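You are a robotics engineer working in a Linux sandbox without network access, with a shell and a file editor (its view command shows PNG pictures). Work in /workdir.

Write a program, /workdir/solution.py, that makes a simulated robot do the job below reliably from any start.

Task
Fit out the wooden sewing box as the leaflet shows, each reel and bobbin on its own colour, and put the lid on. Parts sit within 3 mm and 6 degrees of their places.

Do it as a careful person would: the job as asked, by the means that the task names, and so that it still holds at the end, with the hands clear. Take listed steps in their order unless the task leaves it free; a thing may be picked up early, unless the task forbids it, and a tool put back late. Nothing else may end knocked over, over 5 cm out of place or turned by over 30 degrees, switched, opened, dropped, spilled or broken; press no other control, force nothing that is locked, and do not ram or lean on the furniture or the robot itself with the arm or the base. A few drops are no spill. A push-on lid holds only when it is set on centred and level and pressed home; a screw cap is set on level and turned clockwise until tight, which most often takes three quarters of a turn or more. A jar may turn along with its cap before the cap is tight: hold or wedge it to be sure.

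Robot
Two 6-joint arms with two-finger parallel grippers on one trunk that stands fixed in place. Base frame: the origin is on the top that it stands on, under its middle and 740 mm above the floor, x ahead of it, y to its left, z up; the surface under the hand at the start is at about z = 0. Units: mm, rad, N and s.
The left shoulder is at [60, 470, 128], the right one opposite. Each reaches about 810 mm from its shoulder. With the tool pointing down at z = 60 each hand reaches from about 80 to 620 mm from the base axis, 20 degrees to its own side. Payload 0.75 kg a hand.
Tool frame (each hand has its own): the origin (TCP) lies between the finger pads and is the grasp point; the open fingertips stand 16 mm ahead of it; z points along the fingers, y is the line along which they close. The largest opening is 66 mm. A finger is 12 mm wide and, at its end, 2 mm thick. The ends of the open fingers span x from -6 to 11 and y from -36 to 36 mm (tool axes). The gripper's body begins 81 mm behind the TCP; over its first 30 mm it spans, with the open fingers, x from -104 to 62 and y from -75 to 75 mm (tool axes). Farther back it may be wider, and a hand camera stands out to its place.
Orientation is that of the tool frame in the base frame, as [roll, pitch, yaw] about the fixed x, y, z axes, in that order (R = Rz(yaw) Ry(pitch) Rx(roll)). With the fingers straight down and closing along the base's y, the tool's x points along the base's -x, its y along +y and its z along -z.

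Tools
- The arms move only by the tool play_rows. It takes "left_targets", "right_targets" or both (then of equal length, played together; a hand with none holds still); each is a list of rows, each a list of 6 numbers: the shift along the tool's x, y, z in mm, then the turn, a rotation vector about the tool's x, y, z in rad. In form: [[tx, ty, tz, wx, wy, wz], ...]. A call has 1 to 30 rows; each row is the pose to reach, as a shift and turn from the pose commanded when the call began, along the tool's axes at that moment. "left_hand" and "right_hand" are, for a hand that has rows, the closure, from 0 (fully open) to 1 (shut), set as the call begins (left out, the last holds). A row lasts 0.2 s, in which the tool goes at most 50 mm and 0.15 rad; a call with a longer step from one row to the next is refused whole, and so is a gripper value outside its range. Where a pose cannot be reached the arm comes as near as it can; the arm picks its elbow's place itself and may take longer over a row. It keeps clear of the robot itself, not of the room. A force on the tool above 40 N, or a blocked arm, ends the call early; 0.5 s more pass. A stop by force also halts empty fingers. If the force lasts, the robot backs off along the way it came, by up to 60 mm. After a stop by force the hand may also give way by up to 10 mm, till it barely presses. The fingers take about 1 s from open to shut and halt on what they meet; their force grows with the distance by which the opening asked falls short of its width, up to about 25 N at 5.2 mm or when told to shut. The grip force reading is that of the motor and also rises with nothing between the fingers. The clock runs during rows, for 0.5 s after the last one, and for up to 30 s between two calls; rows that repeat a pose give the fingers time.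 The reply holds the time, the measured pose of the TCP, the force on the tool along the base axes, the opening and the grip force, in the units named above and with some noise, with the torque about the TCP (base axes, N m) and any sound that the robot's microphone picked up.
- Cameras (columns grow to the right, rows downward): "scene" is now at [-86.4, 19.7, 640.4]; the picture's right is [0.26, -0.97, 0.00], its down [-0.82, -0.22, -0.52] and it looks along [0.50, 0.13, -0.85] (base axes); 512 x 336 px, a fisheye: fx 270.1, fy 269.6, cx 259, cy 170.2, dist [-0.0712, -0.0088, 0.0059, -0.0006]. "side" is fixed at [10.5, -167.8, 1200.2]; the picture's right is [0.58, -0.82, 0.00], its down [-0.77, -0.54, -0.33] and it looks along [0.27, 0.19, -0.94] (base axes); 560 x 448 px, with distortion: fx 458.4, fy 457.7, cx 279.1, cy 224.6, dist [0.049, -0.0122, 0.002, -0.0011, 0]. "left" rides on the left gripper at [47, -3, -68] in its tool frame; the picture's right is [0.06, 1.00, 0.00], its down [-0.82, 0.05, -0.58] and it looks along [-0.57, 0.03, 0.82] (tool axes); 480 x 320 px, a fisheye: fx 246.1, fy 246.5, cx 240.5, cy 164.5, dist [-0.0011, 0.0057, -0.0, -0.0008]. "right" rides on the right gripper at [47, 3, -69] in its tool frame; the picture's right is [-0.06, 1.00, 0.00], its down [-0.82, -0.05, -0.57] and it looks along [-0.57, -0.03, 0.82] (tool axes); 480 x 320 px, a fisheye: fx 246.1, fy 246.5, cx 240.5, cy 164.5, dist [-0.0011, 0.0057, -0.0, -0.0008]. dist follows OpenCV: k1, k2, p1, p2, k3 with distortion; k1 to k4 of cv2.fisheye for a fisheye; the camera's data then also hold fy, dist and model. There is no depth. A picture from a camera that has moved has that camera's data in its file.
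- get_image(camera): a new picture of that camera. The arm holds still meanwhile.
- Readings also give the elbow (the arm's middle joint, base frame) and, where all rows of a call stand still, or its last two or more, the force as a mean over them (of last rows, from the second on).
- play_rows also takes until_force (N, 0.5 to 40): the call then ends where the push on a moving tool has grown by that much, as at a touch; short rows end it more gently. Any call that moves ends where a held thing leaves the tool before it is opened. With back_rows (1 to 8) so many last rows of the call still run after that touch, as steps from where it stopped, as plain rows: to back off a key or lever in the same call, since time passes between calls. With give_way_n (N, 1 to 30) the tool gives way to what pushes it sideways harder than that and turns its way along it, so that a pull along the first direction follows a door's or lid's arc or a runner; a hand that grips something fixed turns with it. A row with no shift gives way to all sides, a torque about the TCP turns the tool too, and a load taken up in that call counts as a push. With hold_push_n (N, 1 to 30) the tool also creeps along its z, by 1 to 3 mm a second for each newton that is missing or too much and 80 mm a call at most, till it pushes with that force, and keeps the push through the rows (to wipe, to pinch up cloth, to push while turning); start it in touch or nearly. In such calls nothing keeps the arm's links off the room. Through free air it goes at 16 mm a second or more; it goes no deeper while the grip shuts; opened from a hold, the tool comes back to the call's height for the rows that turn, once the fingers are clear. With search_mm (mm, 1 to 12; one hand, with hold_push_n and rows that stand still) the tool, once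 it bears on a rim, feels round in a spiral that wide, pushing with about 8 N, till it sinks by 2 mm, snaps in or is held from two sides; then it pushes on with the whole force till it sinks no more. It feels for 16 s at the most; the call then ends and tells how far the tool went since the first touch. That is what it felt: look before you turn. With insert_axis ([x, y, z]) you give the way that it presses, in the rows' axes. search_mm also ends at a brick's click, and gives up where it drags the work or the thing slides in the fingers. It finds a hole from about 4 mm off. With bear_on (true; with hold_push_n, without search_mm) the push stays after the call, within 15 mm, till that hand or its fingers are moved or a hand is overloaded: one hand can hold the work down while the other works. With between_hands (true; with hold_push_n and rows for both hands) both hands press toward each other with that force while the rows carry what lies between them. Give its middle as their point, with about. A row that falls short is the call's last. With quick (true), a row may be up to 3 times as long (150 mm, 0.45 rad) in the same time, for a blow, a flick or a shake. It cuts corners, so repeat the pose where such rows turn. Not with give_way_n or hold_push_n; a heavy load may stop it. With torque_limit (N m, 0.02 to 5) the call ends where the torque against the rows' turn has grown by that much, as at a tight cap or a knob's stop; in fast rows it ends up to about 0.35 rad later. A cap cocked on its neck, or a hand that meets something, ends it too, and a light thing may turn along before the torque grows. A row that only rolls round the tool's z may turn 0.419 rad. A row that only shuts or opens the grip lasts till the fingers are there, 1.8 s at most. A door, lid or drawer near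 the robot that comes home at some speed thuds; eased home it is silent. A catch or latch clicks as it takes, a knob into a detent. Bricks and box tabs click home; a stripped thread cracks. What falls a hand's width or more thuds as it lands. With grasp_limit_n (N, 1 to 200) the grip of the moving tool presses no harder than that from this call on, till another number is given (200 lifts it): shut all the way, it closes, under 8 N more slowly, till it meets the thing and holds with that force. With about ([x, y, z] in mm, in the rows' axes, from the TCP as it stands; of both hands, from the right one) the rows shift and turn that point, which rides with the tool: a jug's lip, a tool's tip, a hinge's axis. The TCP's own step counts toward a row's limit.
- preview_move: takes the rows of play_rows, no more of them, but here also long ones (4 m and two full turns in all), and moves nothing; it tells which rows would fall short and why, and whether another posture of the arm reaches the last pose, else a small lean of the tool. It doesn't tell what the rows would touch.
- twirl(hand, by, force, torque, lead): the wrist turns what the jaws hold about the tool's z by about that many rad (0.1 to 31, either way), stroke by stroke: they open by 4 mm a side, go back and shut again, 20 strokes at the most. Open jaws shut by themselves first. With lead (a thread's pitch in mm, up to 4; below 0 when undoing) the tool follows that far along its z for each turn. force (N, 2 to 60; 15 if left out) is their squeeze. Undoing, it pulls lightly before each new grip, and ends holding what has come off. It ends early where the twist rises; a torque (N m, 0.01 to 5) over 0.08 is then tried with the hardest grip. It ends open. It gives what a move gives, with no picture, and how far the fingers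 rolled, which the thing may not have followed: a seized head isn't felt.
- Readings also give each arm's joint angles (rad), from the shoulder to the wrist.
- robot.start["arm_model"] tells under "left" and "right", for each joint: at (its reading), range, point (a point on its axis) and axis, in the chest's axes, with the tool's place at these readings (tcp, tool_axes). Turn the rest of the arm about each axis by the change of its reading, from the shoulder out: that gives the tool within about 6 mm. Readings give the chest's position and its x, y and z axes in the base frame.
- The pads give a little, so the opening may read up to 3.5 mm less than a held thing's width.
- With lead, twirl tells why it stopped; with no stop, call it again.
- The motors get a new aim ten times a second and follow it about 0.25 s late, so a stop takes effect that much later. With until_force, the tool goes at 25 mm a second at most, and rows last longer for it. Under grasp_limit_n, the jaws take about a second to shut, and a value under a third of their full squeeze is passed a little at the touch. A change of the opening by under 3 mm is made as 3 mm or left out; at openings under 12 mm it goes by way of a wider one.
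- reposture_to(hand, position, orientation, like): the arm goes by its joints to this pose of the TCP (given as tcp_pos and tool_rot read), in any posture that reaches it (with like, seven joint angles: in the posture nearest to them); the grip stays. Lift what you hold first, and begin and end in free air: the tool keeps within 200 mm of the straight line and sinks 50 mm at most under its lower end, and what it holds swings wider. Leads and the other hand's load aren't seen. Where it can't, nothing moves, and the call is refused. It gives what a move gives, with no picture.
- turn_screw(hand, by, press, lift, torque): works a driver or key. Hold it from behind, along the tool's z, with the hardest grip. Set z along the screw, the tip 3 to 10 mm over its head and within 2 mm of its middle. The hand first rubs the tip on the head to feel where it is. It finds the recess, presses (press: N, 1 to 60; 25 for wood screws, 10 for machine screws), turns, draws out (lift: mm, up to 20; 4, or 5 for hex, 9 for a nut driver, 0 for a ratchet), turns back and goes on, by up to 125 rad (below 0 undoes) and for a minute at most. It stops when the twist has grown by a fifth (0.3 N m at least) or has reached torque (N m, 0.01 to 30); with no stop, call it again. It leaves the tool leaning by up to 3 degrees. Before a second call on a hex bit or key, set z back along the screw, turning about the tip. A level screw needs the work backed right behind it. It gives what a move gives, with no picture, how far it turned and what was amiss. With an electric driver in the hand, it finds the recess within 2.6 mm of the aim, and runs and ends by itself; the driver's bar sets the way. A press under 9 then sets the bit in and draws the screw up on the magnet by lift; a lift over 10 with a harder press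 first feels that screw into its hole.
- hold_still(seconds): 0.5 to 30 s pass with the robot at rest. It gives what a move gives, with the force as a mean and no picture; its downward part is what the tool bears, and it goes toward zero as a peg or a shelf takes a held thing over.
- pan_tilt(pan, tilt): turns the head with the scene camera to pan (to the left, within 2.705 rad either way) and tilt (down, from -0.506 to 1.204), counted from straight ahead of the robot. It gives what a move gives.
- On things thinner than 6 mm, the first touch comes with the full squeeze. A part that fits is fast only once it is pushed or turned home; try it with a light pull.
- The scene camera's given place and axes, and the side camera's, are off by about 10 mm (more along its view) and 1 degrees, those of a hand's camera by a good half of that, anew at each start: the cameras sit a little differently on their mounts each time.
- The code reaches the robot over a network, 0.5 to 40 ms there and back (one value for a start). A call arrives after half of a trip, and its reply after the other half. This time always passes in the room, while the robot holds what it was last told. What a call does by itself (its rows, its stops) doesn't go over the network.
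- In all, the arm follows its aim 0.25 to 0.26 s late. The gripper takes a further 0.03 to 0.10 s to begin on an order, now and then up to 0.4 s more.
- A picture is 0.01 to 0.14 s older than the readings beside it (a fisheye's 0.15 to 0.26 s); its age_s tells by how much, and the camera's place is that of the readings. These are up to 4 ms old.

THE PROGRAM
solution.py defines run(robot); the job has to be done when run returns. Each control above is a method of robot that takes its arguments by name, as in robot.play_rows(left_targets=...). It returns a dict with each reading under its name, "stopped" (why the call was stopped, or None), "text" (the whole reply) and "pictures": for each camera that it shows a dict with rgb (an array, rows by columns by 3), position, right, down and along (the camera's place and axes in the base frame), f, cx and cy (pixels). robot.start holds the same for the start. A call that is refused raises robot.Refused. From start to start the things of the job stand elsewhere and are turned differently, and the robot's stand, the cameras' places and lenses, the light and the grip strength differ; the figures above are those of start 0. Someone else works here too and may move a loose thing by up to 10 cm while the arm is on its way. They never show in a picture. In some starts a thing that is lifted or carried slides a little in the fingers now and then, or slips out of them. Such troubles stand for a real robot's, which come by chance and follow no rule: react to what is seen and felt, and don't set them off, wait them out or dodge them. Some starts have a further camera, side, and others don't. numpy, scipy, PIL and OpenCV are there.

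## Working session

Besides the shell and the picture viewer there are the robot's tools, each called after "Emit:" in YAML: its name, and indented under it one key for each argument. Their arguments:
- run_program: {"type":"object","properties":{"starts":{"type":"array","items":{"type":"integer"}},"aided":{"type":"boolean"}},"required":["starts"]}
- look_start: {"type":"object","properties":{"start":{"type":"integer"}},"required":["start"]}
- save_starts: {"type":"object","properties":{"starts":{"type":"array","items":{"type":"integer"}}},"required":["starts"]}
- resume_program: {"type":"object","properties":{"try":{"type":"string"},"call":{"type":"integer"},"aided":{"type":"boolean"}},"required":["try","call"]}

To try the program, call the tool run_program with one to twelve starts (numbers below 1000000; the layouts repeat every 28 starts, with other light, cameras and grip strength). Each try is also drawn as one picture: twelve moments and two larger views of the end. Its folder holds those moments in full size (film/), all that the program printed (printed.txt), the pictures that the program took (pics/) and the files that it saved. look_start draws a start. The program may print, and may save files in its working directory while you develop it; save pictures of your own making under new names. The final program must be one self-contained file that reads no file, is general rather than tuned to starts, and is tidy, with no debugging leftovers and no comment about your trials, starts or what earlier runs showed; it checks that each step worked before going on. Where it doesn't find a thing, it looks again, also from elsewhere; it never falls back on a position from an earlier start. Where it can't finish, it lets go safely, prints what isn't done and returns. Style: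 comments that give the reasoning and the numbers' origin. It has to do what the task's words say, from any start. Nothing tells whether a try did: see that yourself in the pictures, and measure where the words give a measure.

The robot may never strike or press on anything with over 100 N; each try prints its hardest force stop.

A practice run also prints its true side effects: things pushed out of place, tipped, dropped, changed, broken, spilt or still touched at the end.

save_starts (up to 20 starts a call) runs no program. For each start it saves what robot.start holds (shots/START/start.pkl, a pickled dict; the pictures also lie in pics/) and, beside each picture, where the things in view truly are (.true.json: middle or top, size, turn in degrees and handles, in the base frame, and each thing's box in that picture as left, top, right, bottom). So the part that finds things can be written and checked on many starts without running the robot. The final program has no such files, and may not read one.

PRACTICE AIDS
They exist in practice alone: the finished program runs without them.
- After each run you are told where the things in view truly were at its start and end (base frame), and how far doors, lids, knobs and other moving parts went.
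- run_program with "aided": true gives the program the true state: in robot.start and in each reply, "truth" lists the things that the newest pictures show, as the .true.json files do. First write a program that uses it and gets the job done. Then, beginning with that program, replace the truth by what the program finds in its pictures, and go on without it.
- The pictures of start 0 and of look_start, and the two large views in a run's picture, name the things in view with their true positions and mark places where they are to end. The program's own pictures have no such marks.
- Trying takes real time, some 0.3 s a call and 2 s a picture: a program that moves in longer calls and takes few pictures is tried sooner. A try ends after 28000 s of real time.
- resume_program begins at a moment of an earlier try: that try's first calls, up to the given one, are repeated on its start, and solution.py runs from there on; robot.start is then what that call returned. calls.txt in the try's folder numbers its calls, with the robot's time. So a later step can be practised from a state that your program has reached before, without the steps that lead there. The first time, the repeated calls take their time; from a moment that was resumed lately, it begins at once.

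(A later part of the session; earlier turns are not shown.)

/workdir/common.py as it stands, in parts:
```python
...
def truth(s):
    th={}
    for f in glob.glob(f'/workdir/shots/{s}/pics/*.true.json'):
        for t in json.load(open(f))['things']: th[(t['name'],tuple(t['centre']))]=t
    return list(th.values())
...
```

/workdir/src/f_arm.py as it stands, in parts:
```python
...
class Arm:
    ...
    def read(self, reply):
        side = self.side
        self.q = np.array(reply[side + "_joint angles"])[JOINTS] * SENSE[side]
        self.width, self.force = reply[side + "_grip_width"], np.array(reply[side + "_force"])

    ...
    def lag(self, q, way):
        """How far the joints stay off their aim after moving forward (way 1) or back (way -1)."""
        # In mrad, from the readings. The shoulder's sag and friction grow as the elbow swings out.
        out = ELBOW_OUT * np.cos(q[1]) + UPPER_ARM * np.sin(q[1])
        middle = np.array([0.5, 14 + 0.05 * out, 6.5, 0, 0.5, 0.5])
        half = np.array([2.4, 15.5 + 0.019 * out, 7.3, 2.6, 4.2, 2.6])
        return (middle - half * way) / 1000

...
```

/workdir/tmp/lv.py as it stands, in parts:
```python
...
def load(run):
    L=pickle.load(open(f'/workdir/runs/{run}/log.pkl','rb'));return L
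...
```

```bash
cd /workdir; cat src/k_find.py; cat exp4.py exp5.py
```

```text
# ----------------------------------------------------------------------------------------------
# Finding the things
# ----------------------------------------------------------------------------------------------
WALL = Shape().solid((0, 300), (-1500, 1500), (0, 1200)).block((15, 300), (-1500, 1500), (0, 1200), FELT, 1, False)
# The rack's three slots lie 32 mm apart; the long divider stands in an outer one.
RACK_SLOTS = [flat_pose(0, y, 8) for y in (-32, 0, 32)]
TABLE_POINTS = np.array([(x, y, 15.0) for x in range(-20, 680, 25) for y in range(-500, 660, 25)])


def lying_pose(part, place, yaw):
    return flat_pose(*place[:2], place[2] + part.width / 2, yaw) @ pose((-part.height / 2, 0, 0), rot((0, np.pi / 2, 0)))


def group_edges(view, group, T, others):
    """The visible edges of a group of shapes [(shape, place), ...] at T, as those of one thing."""
    parts = []
    for i, (shape, place) in enumerate(group):
        e = visible_edges(view, shape, T @ place, [(s, T @ p) for s, p in group[:i] + group[i + 1:]] + others, 4)
        parts.append((apply(place, e.P), e.D @ place[:3, :3].T, e.change))
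    return Edges(view, *map(np.vstack, zip(*parts)))


class Finder(Worker):
    def __init__(self, robot):
        super().__init__(robot)
        self.lens = {}

    def head_view(self):
        """A picture of the whole table, with the arms out of the way."""
        self.robot.pan_tilt(pan=0.0, tilt=1.05)
        self.robot.hold_still(seconds=0.5)
        view = View(self.robot.get_image(camera="scene")["pictures"]["scene"])
        view.others = [self.figure(arm) for arm in self.arms.values()]
        return view

    def find_large(self, view, group, yaws, but, lying=np.eye(4), centres=((330, -300), (330, 0), (330, 300))):
        """The correlation and the pose of a large thing's best match anywhere in the head's view."""
        explain(view, self.room.scene(but) + view.others)
        rough = [found for x, y in centres
                 for found in match(view, group, [flat_pose(x, y, 0, yaw) @ lying for yaw in yaws], 230, 6)]
        fine = [found for _, T in sorted(rough, key=lambda f: -f[0])[:4]
                for found in match(view, group, turned_about(T, np.arange(-2, 3) * 3 * DEG), 16, 4)]
        return max(fine, key=lambda f: f[0], default=(0, None))

    def find_box(self, view):
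        score, T = self.find_large(view, [(BOX, np.eye(4))], np.arange(24) * 15 * DEG, [self.room.box, *self.room.kit])
        note("box", score)
        if score < 0.55:
            raise Trouble("the box is not to be seen")
        self.rig.put_box(T, 20)

    def find_walls(self, view):
        for axis in (0, 1):
            at = find_wall(view, axis, self.room.scene(self.room.walls.values()) + view.others)
            note("wall", axis, at)
            if at:
                wall = self.room.walls.setdefault(axis, Thing("wall", WALL))
                wall.T = flat_pose(0, 0, 0, axis * np.pi / 2) @ flat_pose(at - 25, 0)

    def overview(self):
        room, view, own = self.room, self.head_view(), np.eye(4)
        self.find_box(view)
        filled = [(RACK, own)] + [(thing.shape, slot) for thing, slot in zip(room.kit, RACK_SLOTS)]
        for thing, group, yaws, least in ((room.rack, filled, np.arange(24) * 15, 0.55), (room.kit[-1], [(LID, own)], np.arange(18) * 10, 0.5),
                                          (room.board, [(BOARD, own)], np.arange(-3, 4) * 10, 0.25)):
            score, T = self.find_large(view, group, yaws * DEG, [thing])
            note(thing.name, score)
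            thing.T = T if score > least else None
            if thing is room.rack and thing.T is not None:
                for divider, slot in zip(room.kit, RACK_SLOTS):
                    divider.T = T @ slot
        score, T = self.find_large(view, [(LEAFLET, own)], np.arange(-3, 4) * 8 * DEG, [room.leaflet], LEAFLET_LEAN, [(540, 40)])
        note("leaflet", score)
        room.leaflet.T = T if score > 0.35 else None
        self.find_walls(view)

    def calibrate(self, arm):
        """Look at the box from six sides: that tells the arm's errors, and where the box is."""
        seen = 0
        for turn, slant, distance in ((0, 30, 280), (0.8, 25, 260), (-0.8, 25, 260), (0, 50, 300), (1.6, 20, 230), (-1.6, 20, 230)):
            middle = apply(self.rig.box(), (0, 0, 30))
            poses = [camera_pose(middle, bearing(arm.side, middle) + turn * k, (slant + more) * DEG, distance + farther)
                     for k in (1, 0.7) for more, farther in ((0, 0), (12, 0), (12, 50), (25, 50))]
            view = self.go_and_look(arm, poses, (55, 30, 20)[min(seen, 2)])
            seen += bool(view and view.box_fit)
            note("calibrate", arm.side, view and view.box_fit and (view.box_fit.count, round(view.box_fit.share, 2), round(view.box_fit.surprise)))
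        return seen

    def showing(self, lens, cameras):
        """How well each of these camera poses shows each of the table's points, from 0 to 1."""
        Q = np.einsum("npi,nij->npj", TABLE_POINTS - cameras[:, None, :3, 3], cameras[:, :3, :3]).astype(np.float32)
        return lens.sees(lens.pixels(Q)) * np.clip((520 - norm(Q, axis=2)) / 150, 0, 1).astype(np.float32)

    def sweep(self, weights, done):
        """Take the pictures that show the most of the table's points by their weights, till done() holds."""
        options = []
        for arm in self.arms.values():
            poses = np.array([camera_pose(np.array([x, y, 0.0]), bearing(arm.side, (x, y)) + turn, slant * DEG, 320)
                              for x in range(110, 600, 90) for y in range(-440, 600, 90)
                              for turn in (-1.5, -0.75, 0, 0.75, 1.5) for slant in (10, 30)])
            poses = poses[slack(arm.side, self.rig.joints(arm.side, poses)) > 0.08]
            options.append((arm, poses, self.showing(self.lens[arm.side], poses @ self.rig.mount(arm.side))))
        need, last = np.ones(len(TABLE_POINTS), np.float32), None
        while not done():
            gains = [np.minimum(shown, need) @ weights * (1.5 if arm is last else 1) for arm, _, shown in options]
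            (arm, poses, shown), gain = max(zip(options, gains), key=lambda o: o[1].max())
            if gain.max() < 30 * weights.mean():
                return
            order, last = np.argsort(-gain)[:12], arm
            self.park(self.other(arm))
            view = self.go_and_look(arm, poses[order], opening=FULL_OPENING)
            shown[order] = 0
            if view:
                self.notice(view)
                rays = TABLE_POINTS - view.T[:3, 3]
                clear = cast(self.room.scene(self.room.kit), view.T[:3, 3], unit(rays))[0] > norm(rays, axis=1) - 30
                need = np.maximum(need - self.showing(self.lens[arm.side], view.T[None])[0] * np.where(clear, 0.8, 0.2), 0)
                note("sweep", arm.side, gain.max(), need.mean())

    def in_view(self, view, shape, T, scene):
        """The share of a shape's edges that the view should show, and from near enough."""
        eye = view.T[:3, 3]
        P = apply(T, shape.edges(apply(inv(T), eye), 8)[0])
        P = P[::len(P) // 150 + 1]
        far = norm(P - eye, axis=1)
        return np.mean(view.sees(view.project(P), 4) & (far < 480) & (cast(scene, eye, unit(P - eye))[0] > far - 12))

    def groups(self, thing):
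        """The ways a large thing may look: the rack, with what it still holds, either way round."""
        room = self.room
        if thing is not room.rack:
            return [[(thing, np.eye(4))]]
        inside = [(t, inv(thing.T) @ t.T) for t in room.kit[:3] if t.T is not None and not t.seated]
        inside = [(t, place) for t, place in inside if norm(place[:3, 3]) < 50 and lean(place) < 0.2]
        return [[(thing, np.eye(4))] + [(t, flat_pose(0, 0, 0, turn) @ place) for t, place in inside] for turn in (0, np.pi)]

    def check_large(self, view, thing):
        """Measure the rack, the board, the leaflet or the lid anew if the view shows enough of it."""
        groups = self.groups(thing)
        scene = self.room.scene([t for t, _ in groups[0]]) + view.others
        seen = self.in_view(view, thing.shape, thing.T, scene)
        if seen < max(0.35, thing.score - 0.15):
            return
        explain(view, scene)
        best = None
        for reach, turns in ((40, (-3, 0, 3)), (125, range(-24, 25, 8))):
            for group in groups:
                shapes = [(t.shape, place) for t, place in group]
                for score, T in match(view, shapes, turned_about(thing.T, np.array(turns) * DEG), reach, 3)[:1]:
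                    fit = Fit(lambda T: [group_edges(view, shapes, T, scene)], T, information((5, 5, 1), (0.005, 0.005, 0.05)), (8, 5, 3, 2))
                    note("large", thing.name, reach, seen, score, fit.count, fit.share, gap(fit.T, thing.T)[:2])
                    if score > 0.3 and fit.count > 60 and fit.share > 0.45 and (best is None or fit.share + score > best[0]):
                        best = fit.share + score, fit.T, group
            if best:
                T = step(thing.T, gap(best[1], thing.T) * (1, 1, 0, 0, 0, 1))
                for t, place in best[2]:
                    t.T, t.score = T @ place, seen
                return

    def resting_poses(self, part, place):
        """The ways in which a round part may stand or lie at this place."""
        room, board = self.room, self.room.board.T
        level = 500 - cast(room.scene([*room.kit[:-1], *room.walls.values()]), np.r_[place[:2], 500] + (4, 4, 0), -UP[None])[0][0]
        level = 8 if 8 < level < 26 and norm(place[:2] - room.box.T[:2, 3]) > 170 else level
        poses = [flat_pose(*place[:2], level)]
        if board is not None:
            # On the board a bobbin sits on a collar; over its edge a part leans with one side on the table.
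            local = apply(inv(board), place)[:2]
            inside = (104, 123) - np.abs(local)
            if inside.min() > 0 and part.height < 15:
                poses.append(flat_pose(*place[:2], 15))
            for k in np.flatnonzero(np.abs(inside) < part.width / 2 + 5) if inside.min() > -part.width else ():
                axis = np.cross(UP, board[:3, k]) * np.sign(local[k])
                poses += [pose((*place[:2], 0.4 * part.width * tilt), rot(axis * tilt)) for tilt in (0.22, 0.36)]
                poses += [flat_pose(*place[:2], 8 - min(level, 8))]
        if part.width < 40:
            poses += [lying_pose(part, (*place[:2], level), k * np.pi / 6) for k in range(6 if part.flips else 12)]
        return poses

    def judge(self, view, thing, poses, reach, scene):
        """The best of these poses for a part, slid by up to reach mm and fitted, with a score from 0 to 1."""
        part, best = thing.shape, (0.0, None)
        grain = np.clip(norm(poses[0][:3, 3] - view.T[:3, 3]) / view.f, part.width / 20, 2.5)
        found = match(view, [(part, np.eye(4))], poses, reach, grain, scene)
        for likeness, T in found[:2]:
            if likeness > max(0.35, found[0][0] - 0.1) and self.in_view(view, part, T, scene) > 0.6:
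                fit = Fit(lambda T: [visible_edges(view, part, T, scene, 1.5)], T, information((3, 3, 0.5), (0.06, 0.06, 0.1)), (3, 2))
                score = 0.65 * likeness + 0.35 * fit.share * min(1, fit.count / 25)
                best = max(best, (score, fit.T), key=lambda b: b[0])
        return best

    def blobs(self, view, usable):
        """Small unexplained things in the usable part of a view, the clearest first.

        Gives their pixels, how they differ from the drawing and from their surroundings, and the drawing's tone."""
        usable = cv2.resize(usable.astype(np.uint8), (view.w, view.h), interpolation=cv2.INTER_NEAREST) * view.free
        weight = cv2.erode(usable, np.ones((5, 5))).astype(np.float32)
        # The difference of two blurs keeps things of a part's size, and drops wide shadows.
        size = np.clip(900 / view.T[2, 3], 2.5, 6)
        near, wide = (cv2.GaussianBlur(view.rest * weight[..., None], (0, 0), s) / (cv2.GaussianBlur(weight, (0, 0), s) + 0.05)[..., None]
                      for s in (size, 4 * size))
        strength = norm((near - wide) * (2, 1, 1), axis=2).astype(np.float32) * weight
        rows, cols = np.nonzero((strength == cv2.dilate(strength, np.ones((int(5 * size) | 1,) * 2))) & (strength > 0.07))
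        order = np.argsort(-strength[rows, cols])
        rows, cols = rows[order], cols[order]
        return zip(np.c_[cols, rows].astype(float), near[rows, cols], (near - wide)[rows, cols], view.drawn[rows, cols])

    def notice(self, view, but=(), in_box=()):
        """Check all that should be in a picture, and search it for parts that are missing or have moved.

        Only the things in_box are sought in the box as well: its shadows would pass for the dull ones."""
        room, eye = self.room, view.T[:3, 3]
        for thing in (room.rack, room.board, room.leaflet, room.kit[-1]):
            if thing.T is not None and not thing.seated and thing not in but:
                self.check_large(view, thing)
        parts = sorted((t for t in room.kit if t.shape.round and not t.seated and t not in but), key=lambda t: -t.shape.width)
        fixed = room.things(parts)
        scene = [(t.shape, t.T) for t in fixed] + [(room.feet, np.eye(4)), *view.others]
        explain(view, scene)
        sure = []
        for thing in [t for t in parts if t.T is not None]:
            others = [(t.shape, t.T) for t in parts if t.T is not None and t is not thing]
            if self.in_view(view, thing.shape, thing.T, scene + others) > 0.85:
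                score, T = self.judge(view, thing, [thing.T], 16, scene)
                if score < 0.75:
                    score, T = max((score, T), self.judge(view, thing, self.resting_poses(thing.shape, thing.middle), 16, scene), key=lambda b: b[0])
                note("check", thing.name, score, thing.score)
                if score > 0.45:
                    sure.append(thing)
                    thing.T = T if score > thing.score - 0.1 else thing.T
                    thing.score = min(0.9, max(score, thing.score) + 0.03)
                else:
                    thing.score -= 0.2
                    if thing.score < 0.45:
                        thing.lose()
        ground = np.isin(view.behind, [-1] + [i for i, t in enumerate(fixed) if t is room.board])
        inside = np.isin(view.behind, [i for i, t in enumerate(fixed) if t is room.box or t.seated or t.shape is LID])
        tries = {thing: 0 for thing in parts}
        for uv, rest, contrast, behind, sought in [(*b, parts) for b in self.blobs(view, ground)] + \
                [(*b, in_box) for b in (self.blobs(view, inside) if in_box else ())]:
            ray = view.T[:3, :3] @ view.rays(uv)
            place = eye + ray * (cast(scene, eye, ray[None])[0][0] + 14 / ray[2])
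            if norm(place - eye) > 470 or not (-50 < place[0] < 760 and -520 < place[1] < 700) or ray[2] > -0.4:
                continue
            if any(norm(np.cross(t.middle - eye, ray)) < max(t.shape.width, t.shape.height) * 0.6 for t in parts if t.score > 0.7 or t in sure):
                continue
            offers = []
            for thing in sought:
                part, expected = thing.shape, tone(np.array(thing.shape.colour) * 0.85) - behind
                if part.shiny:
                    suits = norm(contrast[1:]) < 0.2 and norm(contrast) < 0.4
                else:
                    suits = unit(rest) @ unit(expected) > 0.8 and norm(rest) > 0.25 * norm(expected)
                if suits and thing not in sure and tries[thing] < 4 and all(norm(place[:2] - p) > 20 for p in thing.not_at):
                    tries[thing] += 1
                    offers.append((*self.judge(view, thing, self.resting_poses(part, place), part.width / 2 + 4, scene), thing))
                    note("offer", thing.name, offers[-1][0], place.round())
            score, T, thing = max(offers, key=lambda o: o[0], default=(0, None, None))
            if score > max(0.62, thing.score if thing else 0):
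                middle = apply(T, (0, 0, thing.shape.height / 2))
                for rival in parts:
                    if rival.T is not None and norm(rival.middle - middle) < (rival.shape.width + thing.shape.width) * 0.42:
                        rival.lose()
                thing.T, thing.score = T, score
                sure += [thing] if score > 0.75 else []

    def get_ready(self):
        for arm in self.arms.values():
            arm.sync()
            self.travel(arm, PARK[arm.side], **arm.opened(FULL_OPENING))
            view = arm.look()
            note("mount", arm.learn_mount(view).share)
            # What the camera shows well: 12 px clear of the fingers and of the picture's rim.
            view.free = cv2.erode(view.free.astype(np.uint8), np.ones((25, 25)), borderValue=0) > 0
            self.lens[arm.side] = view
        self.overview()
        for arm in self.arms.values():
            self.calibrate(arm)
            self.park(arm)
def run2(robot):
    J=Job(robot);room=J.room;from_truth(room,robot.start['truth'])
    room.leaflet.T=flat_pose(525,50)@LEAFLET_LEAN;room.kit[-1].T=flat_pose(359,-400,0,64.9*DEG)
    room.walls['left']=Thing('wall',Shape().solid((-900,900),(0,300),(0,900)));room.walls['left'].T=flat_pose(0,620)
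    for a in J.arms.values(): a.sync();J.travel(a,PARK[a.side]);a.learn_mount(a.look())
    for a in J.arms.values():
        p=apply(J.rig.box(),(0,0,30))
        for i,(daz,el,dist) in enumerate(((0,30,280),(.8,25,260),(-.8,25,260),(0,50,300),(1.6,20,230),(-1.6,20,230))):
            try: J.travel(a,camera_pose(p,bearing(a.side,p)+daz,el*DEG,dist));J.look(a,30 if i<3 else 0)
            except Trouble as e: note(e)
        J.park(a)
    for th in room.kit:
        if 'bobbin' in th.name or 'reel' in th.name and 'red' not in th.name or th.name=='needle case': continue
        TAG[0]=th.name
        for k in range(3):
            p=next_move(room,th)
            if p is None: note(th.name,'no plan');break
            note('==',th.name,p.side,p.onto,p.cost)
            try: J.move(th,p)
            except Trouble as e:
                note('TROUBLE',e);print(th.name,e)
                if any(a.held for a in J.arms.values()): return
            if th.seated or th.T is None: break
    for a in J.arms.values(): J.park(a)
def run2(robot):
    J=Job(robot);room=J.room
    J.get_ready();TAG[0]='sweep'
    J.sweep(np.ones(len(TABLE_POINTS),np.float32),lambda:False)
    tr={}
    for e in LOG:
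        for t in e['truth'] or (): tr[t['name']]=t
    a=J.arms['left'];J.park(J.arms['right'])
    for t in tr.values():
        if t.get('tilt',0)>3 or 'thimble' in t['name']:
            TAG[0]=t['name'];p=np.array(t['centre'],float)
            for turn,slant in ((0,10),(1,40),(-1,40)):
                J.go_and_look(a,[camera_pose(p,bearing('left',p)+turn*k+o,(slant+m)*DEG,200+f) for o in (0,np.pi) for k in (1,.6,1.5) for m in (0,-15,15,-30) for f in (0,40)])
    J.park(a)
```

```bash
cd /workdir; ls runs | tail -30; cat runs/017*/notes.txt | cut -c1-170 | head -120; cat dev.py; cat tmp/lv.py
```

```text
005_start0
006_start0
006_start13
007_start0
007_start28
007_start56
007_start84
008_start0
008_start13
009_start0
009_start22
009_start3
010_start22
011_start22
012_start0
013_start0
014_start0
015_start0
016_start0
017_start0
018_start1
018_start10
018_start14
018_start15
018_start16
018_start21
018_start23
018_start3
018_start5
018_start6
  5 stopped in row 10 (left hand): the arm was blocked (upper arm on something outside); the commanded pose is now the measured one
 11 there is no clear way for the right arm
 11 there is no clear way for the right arm
 11 == long divider right hand 5.15
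 12 refit long divider 99 0.87 [-2.3 -2.1  0.3]
 13 refit long divider 97 0.45 [-0.4  0.3 -0.3]
 13 grasp [-0.9  0.3 -5.1] 3.00
 14 load 47 0.28 0.50 [ 1.4 -0.3  3.6  0.   0.1 -0. ] w 3.00
 15 load 32 0.62 0.88 [ 1.5  0.4 -1.5 -0.   0.   0. ] w 3.00
 16 refit long divider 173 0.49 [-0.4 -1.   1.3]
 17 refit long divider 167 0.45 [-0.1 -0.1  0.2]
 17 grasp [-0.2 -0.3  1.3] 3.00
 20 load 209 0.34 0.65 [ 2.3 -0.1 -2.2 -0.   0.1  0. ] w 3.00
 20 off [ 2.3  0.1 69.2] [-2.  -3.2 -0.1] [(907, (0.81)), (1277, (0.85))] [-2.5  3.8 -0.7]
 22 load 306 0.64 0.58 [ 0.1  0.  -0.1 -0.   0.  -0. ] w 3.00
 22 off [-1.1 -0.5 61.6] [-0.1 -0.  -0. ] [(866, (0.81)), (1209, (0.86))] [-6.3  6.8 -0.8]
 24 load 319 0.61 0.56 [-0.1 -0.1 -0.1 -0.   0.   0. ] w 3.00
 24 off [-0.3  1.6 44.1] [ 1.8  1.5 -0.1] [(795, (0.79)), (980, (0.84))] [-4.7  7.5 -0.5]
 26 load 299 0.63 0.59 [-0.   0.4 -0.   0.  -0.  -0. ] w 3.00
 26 off [0.4 1.7 4.5] [0.9 0.3 0.2] [(604, (0.81)), (842, (0.75))] [0.2 3.9 5.3]
 27 refit long divider 124 0.74 [ 0.5  0.2 -0.2]
 27 left [ 0.3  0.4 -0.2] [ 0.  0. -0.]
 27 == short divider right seat 7.37
 28 refit short divider 62 0.92 [-0.7 -2.8  0.5]
 29 refit short divider 96 0.95 [ 0.  -0.8  1.2]
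 29 grasp [-0.4  0.  -5.3] 3.00
 30 load 90 0.37 0.27 [-0.1  0.3 -0.3  0.   0.  -0. ] w 3.00
 33 load 155 0.61 0.60 [ 0.1 -0.2  1.1 -0.   0.  -0. ] w 3.00
 33 off [ 0.7 -0.  63.4] [0.6 0.6 0.7] [(1064, (0.81)), (1216, (0.75))] [-1.7 -8.6 -1. ]
 35 load 141 0.45 0.58 [-1.4 -0.2  0.4  0.  -0.   0. ] w 3.00
 35 off [ 1.7  0.8 57. ] [-0.  -0.7 -0.2] [(963, (0.78)), (1204, (0.75))] [ 2.7 10.1  1.1]
 37 load 239 0.64 0.71 [-0.   0.1  0.2 -0.   0.   0. ] w 3.00
 37 off [-0.8 -0.4 43.1] [ 0.5  0.5 -0.3] [(870, (0.71)), (1124, (0.75))] [-0.8 -1.3  1.9]
 39 load 111 0.86 0.88 [-0.  -0.3 -0.2 -0.  -0.   0. ] w 3.00
 39 off [ 0.2  0.  -1. ] [ 0.8  0.2 -0. ] [(651, (0.64)), (1082, (0.69))] [ 1.9  1.3 10.8]
 40 refit short divider 99 0.81 [ 0.1 -0.1  0.6]
 40 left [-0.1 -0.2  0.6] [-0.2 -0.  -0.2]
 40 == short divider right seat 1.28
 41 refit short divider 95 0.46 [-2.7 -1.7  0.4]
 42 refit short divider 103 0.39 [-0.5  0.4  0. ]
 42 grasp [ 0.8  0.3 -3.8] 3.00
 43 load 46 0.80 0.86 [ 0.   0.1 -0.1  0.  -0.   0. ] w 3.00
 46 load 143 0.42 0.53 [-0.2  0.3  0.3  0.   0.  -0. ] w 3.00
 46 off [ 0.9  0.8 63.4] [0.4 0.1 0.3] [(982, (0.81)), (877, (0.77))] [-3.4 -7.2  0.2]
 48 load 191 0.48 0.51 [-0.2  0.   0.   0.  -0.  -0. ] w 3.00
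 48 off [ 0.4  1.8 56.4] [ 0.4 -0.   0.2] [(936, (0.77)), (801, (0.78))] [ 5.8 13.8  1.9]
 50 load 207 0.28 0.53 [-4.3 -0.1 -1.5 -0.  -0.1 -0. ] w 3.00
 50 off [ 6.9 -1.7 51.2] [ 0.6 -4.4  0.4] [(876, (0.78)), (725, (0.76))] [0.2 2.7 4.2]
 52 load 141 0.48 0.56 [-0.2  0.  -0.1  0.  -0.  -0. ] w 3.00
 52 off [ 0.7  2.3 56.2] [0.3 0.  0.3] [(890, (0.77)), (798, (0.76))] [ -5.  -13.6  -3. ]
 54 load 171 0.27 0.54 [-3.  -0.3 -2.3  0.  -0.1  0. ] w 3.00
 54 off [ 1.9 -0.7 49.1] [-0.  -4.4 -0.4] [(847, (0.74)), (729, (0.78))] [ 1.1 -1.   4.8]
 54 TROUBLE the pose is out of reach
import glob,sys,time
VERB=[0]
def note(*a):
    if VERB[0]: print(*["%.2f"%x if isinstance(x,(float,np.floating)) else x for x in a])
sys.path.insert(0,'/workdir')
for _f in sorted(glob.glob('/workdir/src/[a-y]_*.py')): exec(compile(open(_f).read(),_f,'exec'))
import pickle,json
from common import start,truth,save,tile,big
np.set_printoptions(suppress=True,linewidth=170,precision=2)
def render(view,scene,sub=1):
    r,c=np.mgrid[:view.h*sub,:view.w*sub];uv=(np.stack([c,r],-1).reshape(-1,2)+.5)/sub-.5
    out=[cast(scene,view.T[:3,3],view.rays(u)@view.T[:3,:3].T)[1] for u in np.array_split(uv,10*sub*sub)]
    return np.clip(np.vstack(out),0,255).reshape(view.h*sub,view.w*sub,3).astype(np.uint8)
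def dots(im,uv,s,col=(0,255,255),r=1):
    for u in uv: cv2.circle(im,tuple(np.round(((u+.5)*s-.5)*8).astype(int).tolist()),r*8,col,-1,cv2.LINE_AA,3)
    return im
def overlay(view,scene,s=2,im=None,gain=1.2,spacing=2.5,others=[]):
    im=big(np.clip(view.rgb*gain,0,255).astype(np.uint8),s) if im is None else im
    for i,(sh,T) in enumerate(scene):
        e=visible_edges(view,sh,T,scene[:i]+scene[i+1:]+others,spacing);dots(im,view.project(apply(T,e.P)),s)
    return im
class Fake:
    def __init__(s,st): s.start=st;s.pics=st.get('pictures')
    def get_image(s,camera): return dict(pictures=s.pics)
def from_truth(room,tr):
    """put things where the truth says (dev only)"""
    seen=set();shorts=[]
    by={t.name:t for t in room.kit}
    for t in tr:
        n=t['name'];c=np.array(t['centre'],float);yaw=t['yaw']*DEG
        if 'box' in n: room.rig.put_box(flat_pose(c[0],c[1],0,yaw),5);continue
        if n=='long divider':
            T=flat_pose(c[0],c[1],8,yaw);by[n].T=T;room.rack.T=T@flat_pose(0,32,-8)
            for th,y in zip(room.kit[1:3],(32,64)): th.T=T@flat_pose(0,y)
            continue
        if n=='short divider': continue
        th=by[n.replace(' cotton','').replace(' plastic','').replace('round ','').replace('silver ','')]
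        R=rot((0,0,yaw))@rot((0,t.get('tilt',0)*DEG,0));th.T=pose(c-R[:,2]*th.shape.height/2,R)
    a,b=by['red bobbin'].T[:3,3],by['blue bobbin'].T[:3,3];d=b-a;m=(a+b)/2
    room.board.T=flat_pose(m[0],m[1],0,np.arctan2(d[1],d[0])-np.pi/2)@flat_pose(-8,0)
from dev import *
def load(run):
    L=pickle.load(open(f'/workdir/runs/{run}/log.pkl','rb'));return L
def logview(e,x=None):
    rig=Rig();rig.x=e['x'] if x is None else x
    p=dict(e['pic'])
    if p['rgb'].ndim<3: p['rgb']=cv2.imdecode(p['rgb'],1)
    a=Arm.__new__(Arm);a.rig=rig;a.side=e['side'];a.tweak=e.get('tweak',np.eye(4));a.width=e['width'];a.rested=3;a.robot=Fake({});a.robot.pics={a.side:p};v=a.look();v.rig=rig;v.arm=a;a.q=e['q'];return v
def logroom(e):
    rig=Rig();rig.x=e['x'];room=Room(rig)
    for t,(n,T) in zip((room.rack,room.board,room.leaflet,*room.kit),e['things']): t.T=T
    return room
def crop(v,scene,p,h=56,s=3,sp=2,others=[]):
    im=overlay(v,scene,s,spacing=sp,others=others);uv=(v.project(np.array(p,float))+.5)*s
    return cv2.getRectSubPix(im,(2*h*s,2*h*s),tuple(map(float,uv)))[::-1,::-1]
```

```bash
cd /workdir; cat common.py; cat tmp/c5.py; cat py; cat > tmp/t0.py <<'E'
from common import *
for n in range(28):
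    tr=truth(n)
    tr=tr if isinstance(tr,list) else list(tr.values())
    print(n,[(t['name'][-8:],np.round(t['centre']).astype(int).tolist(),round(t.get('tilt',0))) for t in tr if any(k in t['name'] for k in ('thimble','needle','tape','pinc'))])
E
./py tmp/t0.py
```

```text
import numpy as np, cv2, json, pickle, glob
def proj(cam,P):
    P=np.atleast_2d(np.asarray(P,float))-cam['position']
    x=P@cam['right'];y=P@cam['down'];z=P@cam['along']
    d=cam['dist']
    if cam['model']=='fisheye':
        r=np.hypot(x,y);th=np.arctan2(r,z);t2=th*th
        k=th*(1+t2*(d[0]+t2*(d[1]+t2*(d[2]+t2*d[3]))))/np.maximum(r,1e-9)
        u,v=x*k,y*k
    else:
        x=x/z;y=y/z;r2=x*x+y*y;k=1+r2*(d[0]+r2*(d[1]+r2*d[4]))
        u=x*k+2*d[2]*x*y+d[3]*(r2+2*x*x);v=y*k+d[2]*(r2+2*y*y)+2*d[3]*x*y
    return np.stack([cam['f']*u+cam['cx'],cam['fy']*v+cam['cy']],-1)
def ortho(cam,x0,x1,y0,y1,z,s):
    xs=np.arange(x1,x0,-s);ys=np.arange(y1,y0,-s)
    Y,X=np.meshgrid(ys,xs)
    uv=proj(cam,np.stack([X.ravel(),Y.ravel(),np.full(X.size,z)],1)).reshape(*X.shape,2).astype(np.float32)
    return cv2.remap(cam['rgb'],uv[...,0],uv[...,1],cv2.INTER_CUBIC)
def start(s): return pickle.load(open(f'/workdir/shots/{s}/start.pkl','rb'))
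def truth(s):
    th={}
    for f in glob.glob(f'/workdir/shots/{s}/pics/*.true.json'):
        for t in json.load(open(f))['things']: th[(t['name'],tuple(t['centre']))]=t
    return list(th.values())
def save(f,rgb): cv2.imwrite(f,np.ascontiguousarray(rgb[...,::-1]))
def tile(ims,n):
    h=max(i.shape[0] for i in ims); w=max(i.shape[1] for i in ims)
    ims=[cv2.copyMakeBorder(i,0,h-i.shape[0],0,w-i.shape[1],0) for i in ims]
    while len(ims)%n: ims.append(ims[0]*0)
    return np.vstack([np.hstack(ims[i:i+n]) for i in range(0,len(ims),n)])
from scipy.spatial.transform import Rotation as Rot
def rv(v): return Rot.from_rotvec(v).as_matrix()
def logm(R): return Rot.from_matrix(R).as_rotvec()
def rpy(r): return Rot.from_euler('xyz',r).as_matrix()
def camR(c): 
    R=np.stack([c['right'],c['down'],c['along']],1);u,_,v=np.linalg.svd(R);return u@v
def withpose(c,R,p): return dict(c,position=np.array(p),right=R[:,0],down=R[:,1],along=R[:,2])
def big(im,s): return cv2.resize(im,None,fx=s,fy=s,interpolation=cv2.INTER_CUBIC)
exec(open('tmp/lv.py').read())
def TR(n): return {t['name'].replace(' cotton','').replace(' plastic','').replace('round ','').replace('silver ',''):t for t in truth(n)}
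def replay(n,run='018',verbose=False,upto=99):
    D=load(f'{run}_start{n}');L=D['log'];tr=TR(n%28);J=Job(Fake(D['start']));room=J.room;first=True;t0=time.time();k=0;when={}
    for i,e in enumerate(L):
        if e['tag']!='sweep': continue
        k+=1
        if k>upto: break
        if first:
            for t,(nm,T) in zip((room.rack,room.board,room.leaflet,*room.kit),e['things']): t.T=T
            for a,T in e['walls'].items(): room.walls[a]=Thing('wall',WALL);room.walls[a].T=T
            first=False
        J.rig.x=e['x'].copy();J.rig.P=J.rig.P*0+np.eye(33)*1e-8
        v=logview(e);os='left' if e['side']=='right' else 'right';v.others=[arm_figure(os,J.rig.tool(os,e['other'][0]),e['other'][0],e['other'][1])]
        VERB[0]=verbose
        if verbose: print('--- view',i)
        J.notice(v)
        for th in room.kit[3:-1]:
            ok=th.T is not None and norm((th.middle-tr[th.name]['centre'])[:2])<17
            when.setdefault(th.name,'');when[th.name]+='.' if th.T is None else '+' if ok else 'X'
    out=[]
    for th in room.kit[3:-1]:
        t=tr[th.name];w=when[th.name]
        if w[-1]!='+' or 'X' in w or '+.' in w or abs(lean(th.T)/DEG-t.get('tilt',0))>9: out.append('%s %s %.2f tilt %d/%d'%(th.name,w,th.score,-1 if th.T is None else lean(th.T)/DEG,t.get('tilt',0)))
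    L0=tr['long divider'];print(n,'%ds'%(time.time()-t0),'all by',max(w.find('+') for w in when.values())+1,'long',(room.kit[0].T[:2,3]-L0['centre'][:2]).round(),round(wrap(heading(room.kit[0].T)/DEG-L0['yaw'],180)),[round(float(t.score),2) for t in (room.rack,room.board,room.leaflet,room.kit[-1])],'; '.join(out),flush=True)
if __name__=='__main__':
    for n in sys.argv[1:]: replay(int(n.strip('v')),verbose='v' in n)
#!/bin/bash
cd /workdir; PYTHONPATH=$PYTHONPATH:/workdir OMP_NUM_THREADS=1 OPENBLAS_NUM_THREADS=1 exec python "$@"
0 [('ncushion', [282, 443, 26], 0), (' measure', [471, -34, 11], 0), (' thimble', [292, 556, 11], 0), ('dle case', [440, 257, 33], 0)]
1 [('ncushion', [222, 400, 22], 15), (' measure', [107, 178, 11], 0), (' thimble', [392, 332, 19], 0), ('dle case', [192, 212, 25], 0)]
2 [('ncushion', [251, 488, 23], 25), (' measure', [401, 568, 11], 0), (' thimble', [293, 573, 11], 0), ('dle case', [515, 422, 25], 0)]
3 [('ncushion', [57, 198, 18], 0), (' measure', [272, 184, 19], 0), (' thimble', [382, 153, 9], 95), ('dle case', [181, 374, 25], 0)]
4 [('ncushion', [500, 316, 18], 0), (' measure', [507, 483, 11], 0), (' thimble', [483, 410, 11], 0), ('dle case', [250, 296, 33], 0)]
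5 [('ncushion', [524, 360, 18], 0), (' measure', [357, 462, 11], 0), (' thimble', [448, 294, 11], 0), ('dle case', [216, 330, 33], 0)]
6 [('ncushion', [348, 531, 18], 0), (' measure', [198, 526, 11], 0), (' thimble', [528, 402, 11], 0), ('dle case', [201, 421, 33], 0)]
7 [('ncushion', [527, 354, 18], 0), (' measure', [286, 212, 19], 0), (' thimble', [456, 62, 11], 0), ('dle case', [212, 299, 9], 90)]
8 [('ncushion', [273, 479, 26], 0), (' measure', [258, 255, 19], 0), (' thimble', [167, 274, 11], 0), ('dle case', [453, 106, 25], 0)]
9 [('ncushion', [224, 408, 26], 0), (' measure', [198, 219, 19], 0), (' thimble', [390, 319, 19], 0), ('dle case', [339, 525, 25], 0)]
10 [('ncushion', [118, 219, 18], 0), (' measure', [236, 411, 18], 22), (' thimble', [252, 262, 19], 0), ('dle case', [208, 338, 9], 90)]
11 [('ncushion', [571, 372, 18], 0), (' measure', [430, -30, 11], 0), (' thimble', [486, 208, 11], 0), ('dle case', [144, 319, 25], 0)]
12 [('ncushion', [518, 360, 18], 0), (' measure', [135, 171, 11], 0), (' thimble', [229, 25, 11], 0), ('dle case', [203, 486, 25], 0)]
13 [('ncushion', [479, 532, 18], 0), (' measure', [233, 249, 17], 18), (' thimble', [536, 299, 11], 0), ('dle case', [249, 319, 33], 0)]
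14 [('ncushion', [268, 520, 21], 13), (' measure', [216, 282, 18], 20), (' thimble', [230, 394, 19], 0), ('dle case', [177, 223, 25], 0)]
15 [('ncushion', [177, 554, 18], 0), (' measure', [229, 241, 19], 0), (' thimble', [491, 210, 11], 0), ('dle case', [505, 304, 25], 0)]
16 [('ncushion', [260, 426, 26], 0), (' measure', [381, 160, 15], 11), (' thimble', [433, 263, 19], 0), ('dle case', [414, 455, 9], 90)]
17 [('ncushion', [532, 294, 18], 0), (' measure', [418, 561, 11], 0), (' thimble', [584, 439, 11], 0), ('dle case', [243, 317, 33], 0)]
18 [('ncushion', [64, 219, 18], 0), (' measure', [407, 335, 16], 17), (' thimble', [94, 115, 11], 0), ('dle case', [548, 218, 25], 0)]
19 [('ncushion', [513, 443, 18], 0), (' measure', [239, 568, 11], 0), (' thimble', [470, 158, 11], 0), ('dle case', [276, 205, 9], 90)]
20 [('ncushion', [535, 334, 18], 0), (' measure', [116, 240, 11], 0), (' thimble', [446, 393, 11], 0), ('dle case', [343, 332, 33], 0)]
21 [('ncushion', [231, 461, 23], 25), (' measure', [165, 346, 11], 0), (' thimble', [341, 204, 9], 95), ('dle case', [292, 392, 33], 0)]
22 [('ncushion', [230, 488, 18], 0), (' measure', [298, 231, 19], 0), (' thimble', [342, 151, 11], 0), ('dle case', [548, 314, 25], 0)]
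23 [('ncushion', [117, 296, 18], 0), (' measure', [343, 550, 11], 0), (' thimble', [214, 439, 11], 0), ('dle case', [343, 166, 25], 0)]
24 [('ncushion', [220, 436, 21], 14), (' measure', [187, 290, 11], 0), (' thimble', [436, 185, 11], 0), ('dle case', [317, 387, 33], 0)]
25 [('ncushion', [364, 192, 18], 0), (' measure', [400, 541, 11], 0), (' thimble', [214, 536, 11], 0), ('dle case', [271, 174, 25], 0)]
26 [('ncushion', [11, 280, 18], 0), (' measure', [567, 249, 11], 0), (' thimble', [390, 464, 11], 0), ('dle case', [270, 259, 33], 0)]
27 [('ncushion', [169, 358, 18], 0), (' measure', [307, 499, 11], 0), (' thimble', [401, 506, 11], 0), ('dle case', [123, 294, 25], 0)]
```

```bash
cd /workdir; cat > tmp/g1.py <<'E'
exec(open('tmp/lv.py').read())
import glob
for r in ['016_start0','017_start0']+[f'018_start{n}' for n in (1,3,5,6,10,14,15,16,21,23)]:
    L=load(r)['log']
    for side in ('left','right'):
        E=[e for e in L if e['side']==side and 'aim' in e]
        if len(E)<5: continue
        q=np.array([e['q'] for e in E]);d=q-np.array([e['aim'] for e in E])
        mid=np.array([Arm.lag(None,x,0) for x in q]);half=mid-np.array([Arm.lag(None,x,1) for x in q])
        z=(d-mid)*1000;half*=1000
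        s=''
        for j in (0,1,2,4):
            for sg in (1,-1):
                m=z[:,j]*sg>0
                res=z[m,j]-sg*half[m,j]
                s+=' %5.1f±%3.1f'%(np.median(res),np.std(res)) if m.sum()>1 else '     -    '
            s+=' |'
        print(r,side[0],'%3d'%len(E),s)
E
./py tmp/g1.py
```

```text
016_start0 l  86   -0.3±1.8  -0.3±1.6 |  -0.1±3.6  -1.8±3.6 |   0.3±6.1   1.7±3.5 |  -0.2±3.7   1.1±3.9 |
017_start0 l  24    0.7±1.6  -1.3±1.6 |  -1.2±5.8  -1.0±3.7 |  -1.3±4.2   2.0±4.0 |  -0.4±6.6  -0.7±2.4 |
017_start0 r  30   -1.4±0.6  -2.4±2.4 |  10.6±8.4  13.3±5.1 |  -1.1±11.2   1.5±5.4 |  -1.5±3.8  -2.0±6.2 |
018_start1 l  22    1.1±2.2  -0.4±2.6 |  -5.0±2.9   4.2±6.0 |  -1.0±3.0   1.8±6.3 |  -0.4±3.3   1.4±1.7 |
018_start1 r  13   -0.3±1.9  -1.6±3.8 |  -1.1±2.3  -2.6±5.4 |   0.7±9.1  -1.1±2.7 |  -1.5±1.9   1.3±1.9 |
018_start3 l  20   -0.1±1.1   0.3±4.2 |  -2.9±3.0  -1.1±5.2 |   1.5±5.7   2.7±3.7 |  -0.0±1.9   2.0±3.6 |
018_start3 r  13   -0.1±1.5  -0.5±2.2 |  -4.3±3.0   2.4±5.0 |   0.4±7.8   1.2±3.7 |  -2.4±2.7  -1.4±2.6 |
018_start5 l  24    0.3±2.2  -1.6±4.9 |  -4.0±4.5   2.3±3.5 |  -2.0±3.3   1.9±2.3 |  -1.5±1.9   0.4±3.1 |
018_start5 r  13    0.7±2.5  -1.0±5.9 |  -6.1±7.0   1.8±6.4 |  -0.8±2.5   3.2±5.5 |  -0.4±3.9   3.2±1.4 |
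018_start6 l  23    0.1±1.4   0.1±1.6 |   2.4±2.1  -0.3±2.7 |  -0.3±3.8  -0.6±2.6 |   0.3±3.2   2.0±2.6 |
018_start6 r  12    0.9±3.9   0.8±1.8 |  -2.8±2.2   2.2±5.0 |   2.5±4.1   3.1±2.2 |  -1.5±2.8   1.6±3.1 |
018_start10 l  26    0.2±3.3  -1.1±1.9 |  -2.3±4.9   1.8±6.2 |   2.2±7.4  -1.1±4.2 |  -0.7±2.5  -2.1±3.7 |
018_start10 r  14    1.2±5.3   0.0±1.5 |  -2.2±4.2   4.3±5.5 |  -0.2±4.7   1.1±3.7 |  -0.9±2.5  -2.7±3.5 |
018_start14 l  28    1.9±1.8  -2.5±2.5 |  -2.7±3.3   1.0±4.5 |   1.4±5.4   0.0±3.6 |  -1.1±3.4  -0.7±2.8 |
018_start14 r  12   -0.3±3.9  -0.0±3.5 |   0.6±5.7   2.1±8.4 |  -1.3±16.0   1.1±1.6 |  -2.3±2.7  -1.7±6.4 |
018_start15 l  24    0.2±1.8  -0.3±1.5 |   0.4±2.6  -0.9±3.3 |   3.5±4.2  -1.3±3.1 |   0.5±2.7   0.7±2.8 |
018_start15 r  13   -0.2±0.4  -0.5±2.3 |  -2.8±2.6   1.4±5.0 |   3.4±7.3   0.7±3.7 |  -1.0±4.7  -2.8±3.3 |
018_start16 l  22    0.1±2.2  -0.4±2.2 |  -2.7±2.4  -0.0±3.6 |   1.1±6.1  -0.5±3.7 |  -2.1±2.5   0.9±3.9 |
018_start16 r  14    0.2±1.5   0.7±2.0 |  -2.2±4.2  -0.3±4.3 |   3.2±6.2   1.1±4.0 |  -0.5±2.7   0.5±4.0 |
018_start21 l  21    0.6±3.1  -0.5±1.7 |  -4.5±4.4  -0.5±4.4 |   1.8±7.0   1.7±3.2 |  -1.1±3.4   0.9±4.6 |
018_start21 r  12   -0.6±1.2  -0.8±2.6 |  -2.7±1.3   2.4±6.0 |  -0.8±7.4  -0.4±3.6 |  -2.5±2.2   1.0±4.3 |
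018_start23 l  19    0.7±1.7  -1.1±2.1 |  -4.0±3.2   2.1±3.5 |   0.3±3.8   0.6±2.6 |  -2.4±2.1   0.9±1.7 |
018_start23 r  11   -1.4±2.3  -0.3±1.2 |  -6.6±4.1  -1.1±5.0 |   0.5±4.5   5.3±3.4 |   0.0±5.0  -0.4±1.9 |
```

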